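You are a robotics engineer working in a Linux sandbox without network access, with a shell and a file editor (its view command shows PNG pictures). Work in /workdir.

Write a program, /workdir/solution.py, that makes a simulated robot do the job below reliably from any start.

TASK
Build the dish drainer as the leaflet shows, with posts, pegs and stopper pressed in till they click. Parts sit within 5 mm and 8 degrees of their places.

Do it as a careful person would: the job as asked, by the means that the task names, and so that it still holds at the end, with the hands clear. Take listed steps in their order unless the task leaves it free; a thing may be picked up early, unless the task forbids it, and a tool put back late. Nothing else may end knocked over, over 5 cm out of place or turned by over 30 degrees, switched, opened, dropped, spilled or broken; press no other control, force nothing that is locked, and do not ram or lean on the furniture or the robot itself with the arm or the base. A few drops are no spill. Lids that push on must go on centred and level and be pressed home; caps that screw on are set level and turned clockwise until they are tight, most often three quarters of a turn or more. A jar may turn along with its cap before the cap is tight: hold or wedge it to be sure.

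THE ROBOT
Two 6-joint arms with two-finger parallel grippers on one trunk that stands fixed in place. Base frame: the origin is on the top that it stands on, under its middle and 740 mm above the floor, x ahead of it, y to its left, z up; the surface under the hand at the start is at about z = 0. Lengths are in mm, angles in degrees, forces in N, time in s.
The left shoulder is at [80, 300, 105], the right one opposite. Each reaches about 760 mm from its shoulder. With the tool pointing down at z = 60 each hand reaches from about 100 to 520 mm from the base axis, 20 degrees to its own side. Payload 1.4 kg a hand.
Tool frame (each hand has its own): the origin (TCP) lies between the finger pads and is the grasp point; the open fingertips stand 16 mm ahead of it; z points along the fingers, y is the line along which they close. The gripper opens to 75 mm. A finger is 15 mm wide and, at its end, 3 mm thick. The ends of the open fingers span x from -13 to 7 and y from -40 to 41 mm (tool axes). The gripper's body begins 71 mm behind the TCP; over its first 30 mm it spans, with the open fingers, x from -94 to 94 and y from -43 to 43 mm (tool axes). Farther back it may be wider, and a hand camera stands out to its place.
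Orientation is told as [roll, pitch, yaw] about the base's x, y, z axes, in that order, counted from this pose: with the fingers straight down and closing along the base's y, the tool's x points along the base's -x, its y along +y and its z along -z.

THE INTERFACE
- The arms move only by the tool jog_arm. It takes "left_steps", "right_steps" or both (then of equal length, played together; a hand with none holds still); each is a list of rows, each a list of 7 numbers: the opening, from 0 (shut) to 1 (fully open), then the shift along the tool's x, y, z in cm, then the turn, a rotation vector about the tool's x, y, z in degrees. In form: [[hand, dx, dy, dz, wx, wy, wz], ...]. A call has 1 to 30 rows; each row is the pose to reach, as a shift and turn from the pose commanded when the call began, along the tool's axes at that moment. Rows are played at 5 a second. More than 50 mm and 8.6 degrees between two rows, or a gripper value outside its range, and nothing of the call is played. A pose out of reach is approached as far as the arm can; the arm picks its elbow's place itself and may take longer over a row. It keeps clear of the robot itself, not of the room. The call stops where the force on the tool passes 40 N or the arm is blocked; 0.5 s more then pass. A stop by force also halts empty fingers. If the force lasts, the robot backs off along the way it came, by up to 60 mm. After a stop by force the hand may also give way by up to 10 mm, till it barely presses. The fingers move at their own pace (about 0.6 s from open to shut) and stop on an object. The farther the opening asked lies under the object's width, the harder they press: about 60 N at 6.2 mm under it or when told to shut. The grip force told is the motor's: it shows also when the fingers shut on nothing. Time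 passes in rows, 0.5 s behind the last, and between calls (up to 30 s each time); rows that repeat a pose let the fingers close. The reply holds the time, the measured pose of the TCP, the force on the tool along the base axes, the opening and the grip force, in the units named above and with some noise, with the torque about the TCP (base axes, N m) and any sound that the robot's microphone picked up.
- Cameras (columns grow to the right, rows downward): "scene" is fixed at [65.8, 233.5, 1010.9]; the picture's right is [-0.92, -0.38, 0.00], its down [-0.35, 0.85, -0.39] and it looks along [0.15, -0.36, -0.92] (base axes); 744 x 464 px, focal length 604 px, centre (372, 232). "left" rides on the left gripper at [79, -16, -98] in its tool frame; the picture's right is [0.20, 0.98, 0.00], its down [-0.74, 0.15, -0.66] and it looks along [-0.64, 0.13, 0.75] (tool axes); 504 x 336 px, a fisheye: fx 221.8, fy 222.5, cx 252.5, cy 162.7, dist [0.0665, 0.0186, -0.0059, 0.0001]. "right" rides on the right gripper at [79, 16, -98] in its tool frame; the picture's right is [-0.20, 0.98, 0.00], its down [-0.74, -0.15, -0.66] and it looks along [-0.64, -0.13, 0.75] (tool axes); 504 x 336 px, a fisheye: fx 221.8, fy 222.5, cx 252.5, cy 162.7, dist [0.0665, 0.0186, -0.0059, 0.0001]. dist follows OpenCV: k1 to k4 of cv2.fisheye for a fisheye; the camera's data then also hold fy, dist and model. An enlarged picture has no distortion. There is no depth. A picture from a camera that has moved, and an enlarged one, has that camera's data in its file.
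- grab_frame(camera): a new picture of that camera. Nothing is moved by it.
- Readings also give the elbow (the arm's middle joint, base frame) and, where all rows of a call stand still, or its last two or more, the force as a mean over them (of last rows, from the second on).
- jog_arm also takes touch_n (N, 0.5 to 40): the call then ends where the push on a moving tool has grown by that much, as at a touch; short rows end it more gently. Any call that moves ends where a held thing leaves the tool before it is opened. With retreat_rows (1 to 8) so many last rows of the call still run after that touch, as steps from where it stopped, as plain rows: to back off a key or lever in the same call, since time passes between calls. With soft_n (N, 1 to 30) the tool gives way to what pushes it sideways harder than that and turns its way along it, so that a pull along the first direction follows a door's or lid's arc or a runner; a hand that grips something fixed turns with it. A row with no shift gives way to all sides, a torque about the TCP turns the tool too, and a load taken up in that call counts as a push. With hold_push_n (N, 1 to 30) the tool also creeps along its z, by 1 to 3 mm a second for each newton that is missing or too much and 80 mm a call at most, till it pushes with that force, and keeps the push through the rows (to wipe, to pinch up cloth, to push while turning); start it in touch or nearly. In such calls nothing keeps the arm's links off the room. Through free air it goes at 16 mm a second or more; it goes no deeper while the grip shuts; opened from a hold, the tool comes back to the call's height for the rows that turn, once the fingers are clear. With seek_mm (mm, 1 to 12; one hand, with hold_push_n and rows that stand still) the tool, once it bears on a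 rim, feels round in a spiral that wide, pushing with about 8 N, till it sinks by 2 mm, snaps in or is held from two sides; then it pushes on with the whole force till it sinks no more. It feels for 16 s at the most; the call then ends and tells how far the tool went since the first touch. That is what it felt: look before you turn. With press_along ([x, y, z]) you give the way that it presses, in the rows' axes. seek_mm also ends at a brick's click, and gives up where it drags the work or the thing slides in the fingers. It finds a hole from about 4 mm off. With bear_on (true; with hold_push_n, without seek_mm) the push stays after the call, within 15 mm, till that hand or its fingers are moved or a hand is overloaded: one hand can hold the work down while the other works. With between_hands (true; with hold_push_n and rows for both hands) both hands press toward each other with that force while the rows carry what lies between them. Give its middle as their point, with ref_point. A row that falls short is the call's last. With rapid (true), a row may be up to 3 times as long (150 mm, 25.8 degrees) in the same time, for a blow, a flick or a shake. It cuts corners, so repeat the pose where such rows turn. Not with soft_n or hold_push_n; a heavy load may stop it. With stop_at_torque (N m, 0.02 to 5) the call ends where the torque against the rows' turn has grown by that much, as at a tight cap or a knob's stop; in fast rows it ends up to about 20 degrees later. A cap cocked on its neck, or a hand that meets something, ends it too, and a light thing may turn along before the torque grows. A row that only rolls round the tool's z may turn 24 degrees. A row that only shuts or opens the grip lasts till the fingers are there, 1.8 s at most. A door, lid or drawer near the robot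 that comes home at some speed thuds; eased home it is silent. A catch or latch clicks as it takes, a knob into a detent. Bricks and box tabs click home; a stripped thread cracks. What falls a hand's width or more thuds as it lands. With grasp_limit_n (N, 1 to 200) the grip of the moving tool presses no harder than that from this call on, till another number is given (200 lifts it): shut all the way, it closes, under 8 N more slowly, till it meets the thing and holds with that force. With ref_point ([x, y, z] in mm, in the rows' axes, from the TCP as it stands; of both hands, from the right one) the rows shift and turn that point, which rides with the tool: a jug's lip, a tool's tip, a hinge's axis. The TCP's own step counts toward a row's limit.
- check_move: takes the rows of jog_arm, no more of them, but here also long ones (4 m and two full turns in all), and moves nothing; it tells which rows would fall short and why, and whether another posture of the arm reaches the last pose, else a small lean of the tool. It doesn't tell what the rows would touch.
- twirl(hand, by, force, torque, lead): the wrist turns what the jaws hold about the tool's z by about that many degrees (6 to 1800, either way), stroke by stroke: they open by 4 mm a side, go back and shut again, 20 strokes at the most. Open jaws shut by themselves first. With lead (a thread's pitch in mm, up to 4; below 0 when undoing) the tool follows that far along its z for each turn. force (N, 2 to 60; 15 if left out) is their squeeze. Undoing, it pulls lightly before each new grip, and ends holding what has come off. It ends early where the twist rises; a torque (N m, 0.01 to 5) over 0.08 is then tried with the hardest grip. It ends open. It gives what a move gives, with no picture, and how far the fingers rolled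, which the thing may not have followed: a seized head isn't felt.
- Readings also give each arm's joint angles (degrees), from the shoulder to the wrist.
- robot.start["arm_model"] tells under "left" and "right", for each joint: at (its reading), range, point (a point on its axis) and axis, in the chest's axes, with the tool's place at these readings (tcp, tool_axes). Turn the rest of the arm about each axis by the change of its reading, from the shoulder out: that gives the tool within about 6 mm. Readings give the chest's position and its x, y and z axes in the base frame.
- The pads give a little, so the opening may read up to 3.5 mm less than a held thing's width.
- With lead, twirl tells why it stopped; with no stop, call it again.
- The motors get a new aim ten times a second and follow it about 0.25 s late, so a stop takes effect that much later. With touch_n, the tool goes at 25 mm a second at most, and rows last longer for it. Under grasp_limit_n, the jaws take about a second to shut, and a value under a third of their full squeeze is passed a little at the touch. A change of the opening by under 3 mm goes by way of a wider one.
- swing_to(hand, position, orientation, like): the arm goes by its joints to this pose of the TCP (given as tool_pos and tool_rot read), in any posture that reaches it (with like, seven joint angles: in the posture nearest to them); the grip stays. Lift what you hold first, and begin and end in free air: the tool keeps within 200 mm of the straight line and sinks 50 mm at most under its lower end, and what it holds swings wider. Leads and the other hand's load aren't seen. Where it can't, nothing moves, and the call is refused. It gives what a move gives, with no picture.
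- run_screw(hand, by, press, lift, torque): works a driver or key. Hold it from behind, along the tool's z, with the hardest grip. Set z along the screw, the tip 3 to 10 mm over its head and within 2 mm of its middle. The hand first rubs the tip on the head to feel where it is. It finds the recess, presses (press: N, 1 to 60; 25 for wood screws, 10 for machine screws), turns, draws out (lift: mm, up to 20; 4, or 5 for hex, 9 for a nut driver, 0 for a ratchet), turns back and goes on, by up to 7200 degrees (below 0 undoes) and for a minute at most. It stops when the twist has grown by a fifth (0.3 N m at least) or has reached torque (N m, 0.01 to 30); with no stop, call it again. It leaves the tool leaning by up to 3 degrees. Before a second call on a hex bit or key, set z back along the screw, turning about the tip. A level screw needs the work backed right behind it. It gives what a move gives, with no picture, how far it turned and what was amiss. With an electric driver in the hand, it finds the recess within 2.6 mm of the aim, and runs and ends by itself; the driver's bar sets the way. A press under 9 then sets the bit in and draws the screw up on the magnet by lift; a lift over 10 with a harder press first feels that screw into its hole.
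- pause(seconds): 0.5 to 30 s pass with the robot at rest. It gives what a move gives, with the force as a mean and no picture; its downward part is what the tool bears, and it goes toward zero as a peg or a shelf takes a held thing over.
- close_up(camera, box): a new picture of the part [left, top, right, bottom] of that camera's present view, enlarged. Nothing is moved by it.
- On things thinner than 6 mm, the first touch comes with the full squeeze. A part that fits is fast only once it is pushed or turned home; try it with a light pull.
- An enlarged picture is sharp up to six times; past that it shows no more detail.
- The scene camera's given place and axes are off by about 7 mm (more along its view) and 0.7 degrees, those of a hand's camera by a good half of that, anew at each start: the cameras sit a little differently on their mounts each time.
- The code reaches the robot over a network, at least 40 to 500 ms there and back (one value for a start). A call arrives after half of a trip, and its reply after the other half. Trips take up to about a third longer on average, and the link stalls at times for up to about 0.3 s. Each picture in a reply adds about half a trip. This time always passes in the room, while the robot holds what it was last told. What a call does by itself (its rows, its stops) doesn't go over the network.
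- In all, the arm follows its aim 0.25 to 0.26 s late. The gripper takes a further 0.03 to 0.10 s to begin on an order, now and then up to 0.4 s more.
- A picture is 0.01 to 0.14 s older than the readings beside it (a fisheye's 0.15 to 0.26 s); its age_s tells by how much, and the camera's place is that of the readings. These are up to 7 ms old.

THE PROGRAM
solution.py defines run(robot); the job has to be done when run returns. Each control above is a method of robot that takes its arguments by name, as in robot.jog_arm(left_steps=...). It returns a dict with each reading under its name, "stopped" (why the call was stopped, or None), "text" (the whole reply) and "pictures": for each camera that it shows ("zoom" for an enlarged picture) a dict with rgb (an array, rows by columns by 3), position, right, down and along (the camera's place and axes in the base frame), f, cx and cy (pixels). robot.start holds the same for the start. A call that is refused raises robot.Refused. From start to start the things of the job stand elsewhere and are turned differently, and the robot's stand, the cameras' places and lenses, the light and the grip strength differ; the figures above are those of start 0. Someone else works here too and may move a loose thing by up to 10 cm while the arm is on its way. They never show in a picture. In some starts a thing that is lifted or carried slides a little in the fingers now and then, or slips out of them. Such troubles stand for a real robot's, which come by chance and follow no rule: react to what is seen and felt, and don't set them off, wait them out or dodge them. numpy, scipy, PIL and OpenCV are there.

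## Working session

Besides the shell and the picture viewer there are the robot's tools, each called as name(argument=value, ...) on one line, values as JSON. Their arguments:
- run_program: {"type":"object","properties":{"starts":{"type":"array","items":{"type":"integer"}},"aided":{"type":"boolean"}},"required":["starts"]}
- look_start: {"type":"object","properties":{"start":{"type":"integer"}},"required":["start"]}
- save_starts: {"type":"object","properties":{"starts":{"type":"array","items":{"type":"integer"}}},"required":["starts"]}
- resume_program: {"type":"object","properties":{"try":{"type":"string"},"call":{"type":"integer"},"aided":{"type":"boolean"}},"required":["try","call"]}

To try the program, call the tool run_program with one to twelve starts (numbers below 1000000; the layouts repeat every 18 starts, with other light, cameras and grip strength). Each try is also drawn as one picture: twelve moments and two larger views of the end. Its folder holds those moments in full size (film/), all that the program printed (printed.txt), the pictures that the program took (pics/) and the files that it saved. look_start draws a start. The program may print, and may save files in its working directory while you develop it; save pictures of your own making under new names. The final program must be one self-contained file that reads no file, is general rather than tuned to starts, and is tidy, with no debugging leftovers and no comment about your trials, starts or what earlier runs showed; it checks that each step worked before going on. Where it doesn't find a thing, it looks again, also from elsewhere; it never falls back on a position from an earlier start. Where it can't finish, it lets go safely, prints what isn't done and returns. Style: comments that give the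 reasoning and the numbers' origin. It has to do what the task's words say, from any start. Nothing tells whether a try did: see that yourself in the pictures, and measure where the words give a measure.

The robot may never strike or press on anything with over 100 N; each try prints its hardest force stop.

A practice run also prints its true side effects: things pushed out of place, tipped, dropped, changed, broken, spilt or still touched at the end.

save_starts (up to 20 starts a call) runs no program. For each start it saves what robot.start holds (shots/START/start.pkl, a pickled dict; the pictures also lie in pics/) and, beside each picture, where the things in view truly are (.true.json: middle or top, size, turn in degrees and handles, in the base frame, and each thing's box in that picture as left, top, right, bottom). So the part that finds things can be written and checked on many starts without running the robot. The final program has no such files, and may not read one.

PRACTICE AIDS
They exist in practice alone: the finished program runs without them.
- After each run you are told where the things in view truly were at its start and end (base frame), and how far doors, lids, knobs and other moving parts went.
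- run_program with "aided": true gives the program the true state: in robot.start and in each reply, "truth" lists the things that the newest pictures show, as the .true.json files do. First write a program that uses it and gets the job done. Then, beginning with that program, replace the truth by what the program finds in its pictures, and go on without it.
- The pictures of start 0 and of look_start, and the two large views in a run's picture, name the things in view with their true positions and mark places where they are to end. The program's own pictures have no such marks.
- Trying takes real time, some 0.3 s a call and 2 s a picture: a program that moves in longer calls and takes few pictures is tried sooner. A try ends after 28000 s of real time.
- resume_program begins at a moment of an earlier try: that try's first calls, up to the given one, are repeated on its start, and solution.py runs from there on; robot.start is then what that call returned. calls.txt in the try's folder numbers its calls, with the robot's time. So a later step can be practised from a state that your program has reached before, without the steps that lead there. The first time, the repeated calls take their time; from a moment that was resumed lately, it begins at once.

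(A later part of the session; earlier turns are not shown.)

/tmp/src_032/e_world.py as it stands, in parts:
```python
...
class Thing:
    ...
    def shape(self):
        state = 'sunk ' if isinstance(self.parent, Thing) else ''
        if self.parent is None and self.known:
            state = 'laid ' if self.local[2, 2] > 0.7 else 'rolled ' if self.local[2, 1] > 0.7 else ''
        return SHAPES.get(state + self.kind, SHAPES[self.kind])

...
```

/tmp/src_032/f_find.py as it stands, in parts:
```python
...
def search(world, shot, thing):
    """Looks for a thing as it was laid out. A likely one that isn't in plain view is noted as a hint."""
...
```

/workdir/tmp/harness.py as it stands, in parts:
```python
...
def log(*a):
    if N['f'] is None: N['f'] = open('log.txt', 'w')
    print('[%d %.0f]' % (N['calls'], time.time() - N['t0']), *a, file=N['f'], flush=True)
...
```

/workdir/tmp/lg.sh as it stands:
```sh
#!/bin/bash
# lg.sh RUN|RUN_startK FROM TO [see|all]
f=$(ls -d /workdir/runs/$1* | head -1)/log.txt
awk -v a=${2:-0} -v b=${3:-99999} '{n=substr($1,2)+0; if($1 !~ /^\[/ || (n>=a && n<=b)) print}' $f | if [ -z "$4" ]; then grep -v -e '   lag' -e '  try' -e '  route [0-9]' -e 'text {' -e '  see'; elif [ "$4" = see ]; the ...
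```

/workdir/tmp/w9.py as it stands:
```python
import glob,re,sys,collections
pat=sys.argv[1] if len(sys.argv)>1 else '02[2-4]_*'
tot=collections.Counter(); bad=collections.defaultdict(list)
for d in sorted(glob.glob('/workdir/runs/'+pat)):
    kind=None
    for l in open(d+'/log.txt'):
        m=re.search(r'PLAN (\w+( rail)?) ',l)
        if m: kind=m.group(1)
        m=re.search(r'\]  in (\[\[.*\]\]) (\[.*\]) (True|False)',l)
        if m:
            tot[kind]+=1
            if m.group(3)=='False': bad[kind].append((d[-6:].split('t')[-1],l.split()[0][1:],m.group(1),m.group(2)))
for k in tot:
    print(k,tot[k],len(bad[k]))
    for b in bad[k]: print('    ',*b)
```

```bash
cd /workdir; python3 tmp/w9.py '032_*' | cut -c1-120; grep -l -E "leant" runs/032_*/log.txt; grep -h -E "STOP|leant|STUCK" runs/032_*/log.txt | cut -c1-220; cat > tmp/w12.py <<'E'
import glob,re,sys
import numpy as np
for d in sorted(glob.glob('/workdir/runs/'+sys.argv[1])):
    last=None; out=[]; cur=None
    for l in open(d+'/log.txt'):
        m=re.search(r'see (\w+) tray (\S+) \d+ \[.*?\] \[(.*?)\] True',l)
        if m and float(m.group(2))>0.5: cur=np.array(m.group(3).split(),float)[:2]
        m=re.search(r'\[(\d+) \d+\] MARK done (\d+) (\w+)',l)
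        if m:
            if last is not None and np.linalg.norm(cur-last)>3.5: out.append((m.group(1),m.group(2),m.group(3),(cur-last).round(1).tolist()))
            last=cur
    print(d[-10:],out)
E
python3 tmp/w12.py '032_*'
```

```text
stopper 12 0
hoop 81 9
     44 85 [[-1.7, 2.0, 16.2], [-2.1, 2.0, 15.4]] [-4.  -3.4 -0.7]
     49 131 [[-1.9, 6.2, 17.2], [-1.7, 6.2, 14.8]] [-2.  -2.  13.7]
     49 150 [[0.2, 6.4, 26.5], [0.7, 6.8, 18.8]] [3.7 0.9 5.8]
     49 165 [[2.4, 8.5, 26.6], [2.5, 8.8, 20.0]] [3.5 0.8 4.6]
     49 176 [[2.2, 7.3, 25.3], [2.3, 7.5, 20.3]] [ 0.3  0.6 10.9]
     49 190 [[-0.3, 2.9, 26.0], [-0.1, 3.0, 23.3]] [1.  0.  8.9]
     49 208 [[2.7, 4.2, 24.6], [3.4, 4.6, 17.1]] [3.1 2.  5. ]
     49 225 [[3.8, 7.7, 22.9], [4.1, 8.1, 15.1]] [4.1 1.2 4.3]
     49 242 [[2.0, 5.2, 22.2], [2.7, 5.5, 14.8]] [4.1 1.3 7.3]
post 48 0
peg 24 0
cup 30 6
     44 339 [[-0.2, -2.0, 10.4], [-0.5, -1.8, 11.0]] [1.5 0.3 6.7]
     44 376 [[-0.3, -0.9, 11.1], [-0.5, -0.7, 10.9]] [-0.9  0.1  2.8]
     52 283 [[-0.2, -0.7, 7.1], [-0.5, -0.5, 6.4]] [-1.8  0.   9.6]
     52 313 [[-0.4, 3.4, 10.5], [-0.8, 3.7, 8.9]] [ 0.4 -1.2 11.5]
     61 323 [[-1.5, -1.1, 10.4], [-1.6, -1.0, 10.9]] [ 4.  -0.7 10.9]
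     61 339 [[0.6, -3.0, 10.8], [0.0, -2.5, 11.6]] [-3.  -0.2  7.5]
long rail 30 6
     47 375 [[-1.4, -3.3, 25.8], [-1.4, -3.3, 29.7]] [ 0.1 -0.4  1. ]
     47 394 [[1.3, -2.7, 24.9], [1.4, -0.5, 20.2]] [0.4 0.  1.9]
     47 417 [[-1.5, -2.8, 26.5], [-1.5, -3.2, 28.6]] [ 1.2 -2.9  9.9]
     55 389 [[0.7, 3.0, 28.7], [0.7, 3.1, 28.2]] [ 3.1  0.1 12.5]
     55 407 [[1.4, 1.7, 29.9], [1.4, -0.5, 28.2]] [3.1 0.1 2.2]
     61 407 [[-0.4, -0.9, 18.6], [-0.4, 1.0, 23.8]] [-0.2  5.2  6.1]
short rail 25 1
     44 514 [[1.0, -1.8, 14.5], [1.0, -1.3, 13.6]] [-0.5 -0.1  1. ]
[477 1560]   STOP stopped in row 8 (left hand): the held thing left the tool; the commanded pose is now the measured one
[560 1874]   STOP stopped in row 11 (right hand): the held thing left the tool; the commanded pose is now the measured one
[30 140]   STOP right hand out of reach, approached as far as the arm can: row 6 (row 6: the arm would meet the robot's body; short by 4.0 mm and 0.0 degrees)
32_start44 []
32_start47 [('443', '15', 'long', [0.2, -4.3])]
32_start49 [('297', '5', 'hoop', [3.9, 2.2]), ('479', '14', 'cup', [3.2, 2.0])]
32_start51 []
32_start52 []
32_start53 [('221', '10', 'post', [1.8, -5.1]), ('240', '11', 'peg', [-2.4, 3.3]), ('387', '18', 'short', [-4.6, 0.2])]
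32_start55 [('281', '12', 'peg', [6.5, -0.7])]
32_start56 [('265', '12', 'peg', [7.8, 0.6]), ('286', '13', 'cup', [6.6, 0.3]), ('331', '15', 'long', [2.0, -3.6])]
32_start58 []
32_start59 []
32_start60 [('56', '1', 'hoop', [-0.8, -5.3])]
32_start61 [('230', '10', 'post', [3.1, -6.5]), ('251', '11', 'peg', [-3.2, 4.2])]
```

```bash
cd /workdir && bash tmp/lg.sh 032_start49 118 182 see | grep -v -E "see (left|right|scene) (rack|holder|long|short|cup)" | cut -c1-170
```

```text
[118 417]   see right hoop 0.85 90 [ 0.16 -0.13  0.21 -0.02 -0.08  0.08] [ 460.59 -551.53    7.01] True
[118 418]  pre [-0.24 -0.38 -0.53 -0.03 -0.19 -0.18]
[119 421]  at [ 0.18  0.76 -0.37 -0.4  -0.1   0.11] [-1.9  0.2  1.4]
[120 422]  shut 8.7 [-0.03  0.53 -1.   -0.15 -0.    0.03] [-4.1  3.  -0.4]
[121 425]  put cost [1.03]
[121 425]  near 1.4 14.0
[124 437]   see right tray 0.73 316 [ 0.63 -1.61 -0.8  -0.25  0.07  0.  ] [ 387.68 -307.58   -0.61] True
[124 438]   see right hoop 0.74 58 [ 0.92  0.5   0.14 -0.08 -0.87 -0.26] [ 377.57 -217.66   33.86] True
[124 438]  tips [[0.7, -0.9, 27.1], [0.1, -0.9, 27.1]] 0.89
[125 442]  aim  [[0.5, -1.5, 17.5], [0.8, -1.5, 17.8]]
[126 444]   see right tray 0.77 332 [-0.97 -0.17 -0.11 -0.12 -0.03  0.1 ] [ 387.72 -307.07   -0.6 ] True
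[126 445]  tips [[1.2, -1.5, 17.3], [1.3, -1.5, 17.5]] 0.87
[127 448]  aim  [[-1.0, 0.5, 18.1], [-0.9, 0.5, 18.0]]
[128 450]   see right tray 0.76 316 [-0.04 -0.1  -0.08 -0.05  0.01 -0.  ] [ 387.74 -307.06   -0.6 ] True
[128 451]  tips [[-0.9, 0.4, 17.7], [-0.8, 0.4, 17.6]] 0.87
[129 454]   text {'touch_n': 12} | stopped in row 6 (right hand): the force on the tool changed by as much as was asked; the commanded pose now lies on the row's line, as
[130 455]  sunk [[-0.9, 3.8, 18.1], [-0.9, 3.8, 16.8]] [ 0.1 -0.6  0. ]
[131 459]   text {'hold_push_n': 5, 'press_along': [0.5200004791975513, -0.0032981806411241364, 0.8541596007999768]} | 
[131 459]  pushed [[-1.9, 6.2, 17.2], [-1.7, 6.2, 14.8]] [-2.  -2.  13.7] False
[131 459]  in [[-1.9, 6.2, 17.2], [-1.7, 6.2, 14.8]] [-2.  -2.  13.7] False
[134 465]   see right tray 0.74 282 [ 0.34 -0.98 -0.26 -0.13 -0.01 -0.03] [ 387.29 -307.41   -0.61] True
[134 465]   WIDER hoop 0.61 46
[134 465]   see right hoop 0.76 68 [ 4.76  4.29  1.98  8.82 -2.13 -4.1 ] [ 391.98 -218.04   46.29] True
[134 466]  tips [[5.2, 12.8, 47.4], [-0.4, 14.5, 31.8]] 1.01
[136 475]   see left tray 0.77 265 [-1.69  3.24  1.14  0.16 -0.06  0.23] [ 387.69 -307.27   -0.55] True
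[137 478]   see left tray 0.94 455 [ 0.62 -0.39 -0.63 -0.25  0.07 -0.21] [ 388.47 -308.04   -0.36] True
[137 478]   see left hoop 0.22 58 [-0.08  0.99 -1.09  0.01 -0.1   0.08] [ 393.46 -218.96   47.38] False
[137 478]  aside [[5.3, 12.7, 48.2], [-0.1, 14.4, 32.5]] 1.01 True
[137 478]  put cost [0.89]
[137 478]  near 0.7 14.0
[140 489]   see right tray 0.78 346 [0.32 0.76 0.17 0.11 0.07 0.04] [ 388.48 -308.1    -0.39] True
[141 493]  aim  [[-0.6, 1.0, 24.3], [-0.5, 1.0, 23.9]]
[142 494]   see right tray 0.77 347 [-0.79 -0.35 -1.5  -0.22 -0.01  0.19] [ 388.5  -308.15   -0.42] True
[142 495]  tips [[0.1, 1.5, 25.5], [0.1, 1.5, 24.8]] 0.99
[143 498]  aim  [[-0.9, 2.4, 25.2], [-0.6, 2.4, 24.1]]
[144 501]   see right tray 0.78 340 [ 0.23  0.06 -0.61 -0.07 -0.06  0.  ] [ 388.5  -308.16   -0.44] True
[144 502]  tips [[-1.1, 2.4, 25.7], [-0.9, 2.4, 24.5]] 0.99
[145 505]  aim  [[-1.0, 0.7, 24.6], [-1.1, 0.7, 23.7]]
[146 508]   see right tray 0.78 341 [-0.14 -0.   -0.94 -0.17 -0.01  0.  ] [ 388.51 -308.15   -0.46] True
[146 508]  tips [[-0.8, 0.8, 25.5], [-0.9, 0.8, 24.4]] 0.99
[147 512]   text {'touch_n': 12} | stopped in row 11 (right hand): the force on the tool changed by as much as was asked; the commanded pose now lies on the row's line, a
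[148 514]  sunk [[-1.1, 5.0, 28.1], [-1.4, 5.0, 25.5]] [ 0.  -0.8  3.7]
[149 517]   text {'hold_push_n': 5, 'press_along': [0.38861670559647715, -0.04846601569423019, 0.92012395983045]} | 
[149 517]  pushed [[-1.2, 5.4, 28.2], [-1.5, 5.5, 25.3]] [0.1 0.3 4.7] False
[150 544]   text {'hold_push_n': 8, 'press_along': [0.38860851891936327, -0.04847336857727583, 0.92012703012251], 'seek_mm': 5} | the right tool went since the first touc
[150 544]  sought [[0.2, 6.4, 26.5], [0.7, 6.8, 18.8]] [3.7 0.9 5.8] False
[150 544]  in [[0.2, 6.4, 26.5], [0.7, 6.8, 18.8]] [3.7 0.9 5.8] False
[153 551]   see right tray 0.8 315 [-0.5   0.52  1.15  0.22 -0.04  0.02] [ 388.   -307.63   -0.4 ] True
[153 551]   see right hoop 0.73 68 [-0.05 -0.38 -0.01 -0.03  0.24 -0.21] [ 386.2  -216.27   48.32] True
[153 552]  tips [[-0.5, 6.8, 45.3], [-0.2, 7.2, 37.4]] 0.74
[154 554]   see left tray 0.23 57 [-1.86 -1.92 -5.26 -0.42  0.31  0.04] [ 388.   -307.63   -0.4 ] False
[155 557]   see left tray 0.69 307 [-0.36 -0.59 -0.44  0.03  0.08 -0.21] [ 387.73 -306.92   -0.56] True
[155 557]   see left hoop 0.13 15 [ 0.02  0.   -0.26 -0.12 -0.01 -0.01] [ 385.97 -215.65   48.22] False
[155 558]  aside [[-0.4, 6.8, 45.3], [-0.1, 7.2, 37.4]] 0.73 True
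[156 562]  aim  [[-0.5, -0.4, 24.8], [-0.4, -0.4, 24.1]]
[157 564]   see right tray 0.8 353 [-0.04  0.75 -1.12 -0.13  0.05  0.03] [ 388.14 -306.97   -0.66] True
[157 564]  tips [[-0.5, -0.9, 25.5], [-0.4, -0.8, 24.6]] 0.72
[158 568]  aim  [[-0.6, 1.8, 25.7], [-0.3, 1.8, 24.7]]
[159 570]   see right tray 0.78 341 [ 0.12  0.26 -0.2  -0.04 -0.08  0.04] [ 388.22 -306.93   -0.67] True
[159 570]  tips [[-0.8, 1.7, 25.6], [-0.7, 1.7, 24.7]] 0.71
[160 574]  aim  [[0.0, 1.0, 25.2], [-0.1, 1.0, 24.4]]
[161 576]   see right tray 0.78 346 [-0.36  0.47 -0.31 -0.05 -0.    0.05] [ 388.3  -306.85   -0.68] True
[161 576]  tips [[0.2, 0.9, 25.6], [0.1, 0.9, 24.7]] 0.71
[162 581]   text {'touch_n': 12} | stopped in row 11 (right hand): the force on the tool changed by as much as was asked; the commanded pose now lies on the row's line, a
[163 582]  sunk [[-0.2, 4.5, 27.4], [-0.3, 4.5, 24.8]] [ 0.5 -0.7  5.5]
[164 584]   text {'hold_push_n': 5, 'press_along': [0.39501735515570957, -0.04198382954057632, 0.9177138155127098]} | 
[164 584]  pushed [[-0.2, 5.1, 27.6], [-0.4, 5.2, 24.6]] [ 0.6 -0.2  6.4] False
[165 611]   text {'hold_push_n': 8, 'press_along': [0.39497040012593193, -0.04198383838282525, 0.917734024834541], 'seek_mm': 5} | the right tool went since the first tou
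[165 611]  sought [[2.4, 8.5, 26.6], [2.5, 8.8, 20.0]] [3.5 0.8 4.6] False
[165 611]  in [[2.4, 8.5, 26.6], [2.5, 8.8, 20.0]] [3.5 0.8 4.6] False
[168 617]   see right tray 0.8 317 [ 0.41  0.98  1.32  0.24 -0.01 -0.14] [ 388.2  -307.13   -0.6 ] True
[168 617]   see right hoop 0.75 67 [ 0.01 -0.06 -0.19  0.1   0.07 -0.09] [ 387.82 -216.49   49.05] True
[168 617]  tips [[0.4, 8.0, 45.6], [0.6, 8.2, 38.9]] 0.76
[169 620]   see left tray 0.45 109 [-0.74  1.88  0.16  0.02  0.03  0.08] [ 388.2  -307.13   -0.6 ] False
[170 623]   see left tray 0.72 312 [-0.47  0.69 -0.25 -0.05  0.04  0.05] [ 388.52 -306.78   -0.67] True
[170 623]   see left hoop 0.17 19 [ 0.06  0.22 -0.82 -0.04 -0.04  0.  ] [ 388.02 -216.24   49.08] False
[170 623]  aside [[0.4, 7.8, 45.7], [0.7, 8.1, 39.0]] 0.74 True
[171 627]  aim  [[0.8, 0.1, 24.9], [0.9, 0.1, 24.1]]
[172 629]   see right tray 0.78 348 [ 0.22  0.24 -0.81 -0.1  -0.    0.01] [ 388.76 -306.91   -0.73] True
[172 629]  tips [[0.5, -0.3, 25.3], [0.6, -0.3, 24.4]] 0.73
[173 634]   text {'touch_n': 12} | stopped in row 11 (right hand): the force on the tool changed by as much as was asked; the commanded pose now lies on the row's line, a
[174 635]  sunk [[-0.2, 3.5, 26.9], [-0.3, 3.6, 23.8]] [-1.6  0.8  3.2]
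[175 638]   text {'hold_push_n': 5, 'press_along': [0.3967688379489519, -0.04205798667198313, 0.916954532673097]} | 
[175 638]  pushed [[-0.0, 3.6, 26.3], [-0.1, 3.7, 23.0]] [-0.4 -1.2  9.6] False
[176 665]   text {'hold_push_n': 8, 'press_along': [0.3969218779213566, -0.04206284069834408, 0.9168880740089107], 'seek_mm': 5} | the right tool went since the first tou
[176 665]  sought [[2.2, 7.3, 25.3], [2.3, 7.5, 20.3]] [ 0.3  0.6 10.9] False
[176 665]  in [[2.2, 7.3, 25.3], [2.3, 7.5, 20.3]] [ 0.3  0.6 10.9] False
[178 669] TROUBLE the hoop does not go in
[178 669] MARK trouble
```

```bash
cd /workdir && grep -E "PLAN hoop|SET DOWN|MARK" runs/032_start49/log.txt | head -24 | cut -c1-200; ls runs/032_start49/pics | grep png | sed -n 22,50p | tr '\n' ' '; bash tmp/lg.sh 032_start49 124 147 all | grep -E "lag" | cut -c1-230; python3 - <<'E'
import cv2, numpy as np,glob
d='/workdir/runs/032_start49/st/fit%04d.jpg'
ims=[]
for n in (128,134,137,146,155,170):
    im=cv2.imread(d%n)
    ims.append(cv2.resize(im if im.shape[0]==1008 else im[:,168:840],(500,500)))
cv2.imwrite('/workdir/tmp/a.png',np.vstack([np.hstack(ims[:3]),np.hstack(ims[3:])]))
E
```

```text
[31 126] MARK done 0 stopper
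[32 128] PLAN hoop right 0.3 [ 0.  0. 74.] [ 0.    0.17 -0.98] [ 319.   -554.65    7.05] [0. 0. 1.] 18 
[49 191] MARK done 1 hoop
[50 194] PLAN hoop right 1.4 [ 0.  0. 74.] [ 0.    0.17 -0.98] [ 354.29 -554.02    7.4 ] [0. 0. 1.] 18 
[73 277] MARK done 2 hoop
[74 280] PLAN hoop right 1.9 [ 0.  0. 74.] [ 0.    0.34 -0.94] [ 388.09 -554.96    7.34] [0.01 0.   1.  ] 18 
[94 346] MARK done 3 hoop
[95 349] PLAN hoop right 2.1 [ 0.  0. 74.] [ 0.    0.34 -0.94] [ 423.6  -554.51    7.13] [0.01 0.   1.  ] 18 
[114 406] MARK done 4 hoop
[115 409] PLAN hoop right 2.6 [ 0.  0. 74.] [ 0.    0.5  -0.87] [ 460.65 -552.52    6.9 ] [0.01 0.   1.  ] 18 
[178 669] MARK trouble
[244 910] MARK trouble
[250 919] SET DOWN False [120.     0.    73.97] [-0.11  0.32 -0.94]
[279 1024] PLAN hoop right 1.0 [ 0.  0. 74.] [ 0.    0.17 -0.98] [120.68  -3.68   5.2 ] [0.01 0.   1.  ] 18 
[297 1076] MARK done 5 hoop
[298 1078] PLAN hoop right 3.2 [ 0.  0. 74.] [-0.25  0.17 -0.95] [ 497.41 -550.06    6.98] [0.   0.01 1.  ] 18 
[318 1139] MARK done 6 hoop
[338 1202] MARK done 7 post
[358 1264] MARK done 8 post
[380 1341] MARK done 9 post
[397 1392] MARK done 10 post
[415 1449] MARK done 11 peg
[433 1509] MARK done 12 peg
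[456 1576] MARK done 13 cup
082_zoom.png 084_right.png 086_right.png 093_right.png 094_scene.png 099_right.png 106_right.png 108_right.png 110_right.png 117_right.png 118_scene.png 121_right.png 128_right.png 131_right.png 133_right.png 140_right.png 141_scene.png 144_right.png 151_right.png 153_right.png 156_right.png 162_right.png 165_left.png 166_zoom.png 169_right.png 171_right.png 173_right.png 176_right.png 184_right.png [125 442]    lag [ 0.2   0.09 -0.06 -0.16  0.16  0.31] [ 1.  1.  1. -1.  1.  1.] band [0.03 0.1  0.21 0.48 0.42 0.52] bias [-0.1   0.09 -0.19 -0.1  -0.15 -0.09] [0.4 0.  4.2]
[127 448]    lag [-0.15 -0.13  0.15  0.07 -0.08 -0.07] [ 1.  1.  1. -1.  1.  1.] band [0.07 0.12 0.19 0.52 0.45 0.59] bias [-0.04  0.13 -0.21 -0.16 -0.09  0.02] [ 0.5 -0.6  2.4]
[133 463]    lag [ 0.16 -0.04  0.08  0.21  0.08  0.08] [ 0. -1. -1.  1.  0.  0.] band [0.04 0.1  0.22 0.5  0.44 0.57] bias [-0.09  0.08 -0.16 -0.13 -0.12 -0.01] [-1.5 -0.5 -2.8]
[135 472]    lag [-0.36 -0.19  0.24  0.07  0.03 -0.75] [-1.  1.  1. -1. -1.  1.] band [0.09 0.21 0.23 0.48 0.47 0.6 ] bias [ 0.04  0.02 -0.11 -0.14  0.03 -0.04] [-0.7  0.8  1.8]
[139 487]    lag [ 0.1  -0.12  0.18 -0.08  0.2  -0.14] [-1.  1. -1.  1. -1. -1.] band [0.04 0.11 0.21 0.54 0.44 0.57] bias [-0.09  0.06 -0.13 -0.06 -0.12 -0.01] [-3.9 -1.  -1.7]
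[141 493]    lag [ 0.05  0.31  1.1  -0.97  0.14  0.04] [ 1.  1.  1. -1.  1.  1.] band [0.03 0.08 0.17 0.53 0.4  0.6 ] bias [-0.05  0.02 -0.07 -0.09 -0.05 -0.05] [-3.9 -3.4 20.7]
[143 498]    lag [ 0.14  0.54  0.94 -0.54  0.32  0.17] [ 1.  1.  1. -1.  1.  1.] band [0.03 0.08 0.17 0.53 0.4  0.6 ] bias [-0.05  0.02 -0.07 -0.09 -0.05 -0.05] [-4.5 -1.5 19.8]
[145 505]    lag [-0.01  0.84  0.52 -0.49  0.13 -0.16] [ 1.  1.  1. -1.  1.  1.] band [0.03 0.08 0.17 0.53 0.4  0.6 ] bias [-0.05  0.02 -0.07 -0.09 -0.05 -0.05] [-5.  -1.9 19.9]
```

```bash
cd /workdir; ls; wc -l src/*; cat build.sh
```

```text
build.sh
pics
runs
shots
solution.py
src
start0
tmp
    98 src/a_base.py
   449 src/b_vision.py
   179 src/c_parts.py
   100 src/d_arm.py
   381 src/e_world.py
   267 src/f_find.py
   482 src/g_plan.py
   190 src/h_hand.py
   218 src/i_look.py
   445 src/j_job.py
  2809 total
#!/bin/bash
# build.sh MAIN : development build with the harness and an experiment's main()
cd /workdir; cat src/*.py tmp/harness.py "$1" > solution.py; python3 -m pyflakes solution.py 2>/dev/null | head; python3 -c "import ast;ast.parse(open('solution.py').read())"
```

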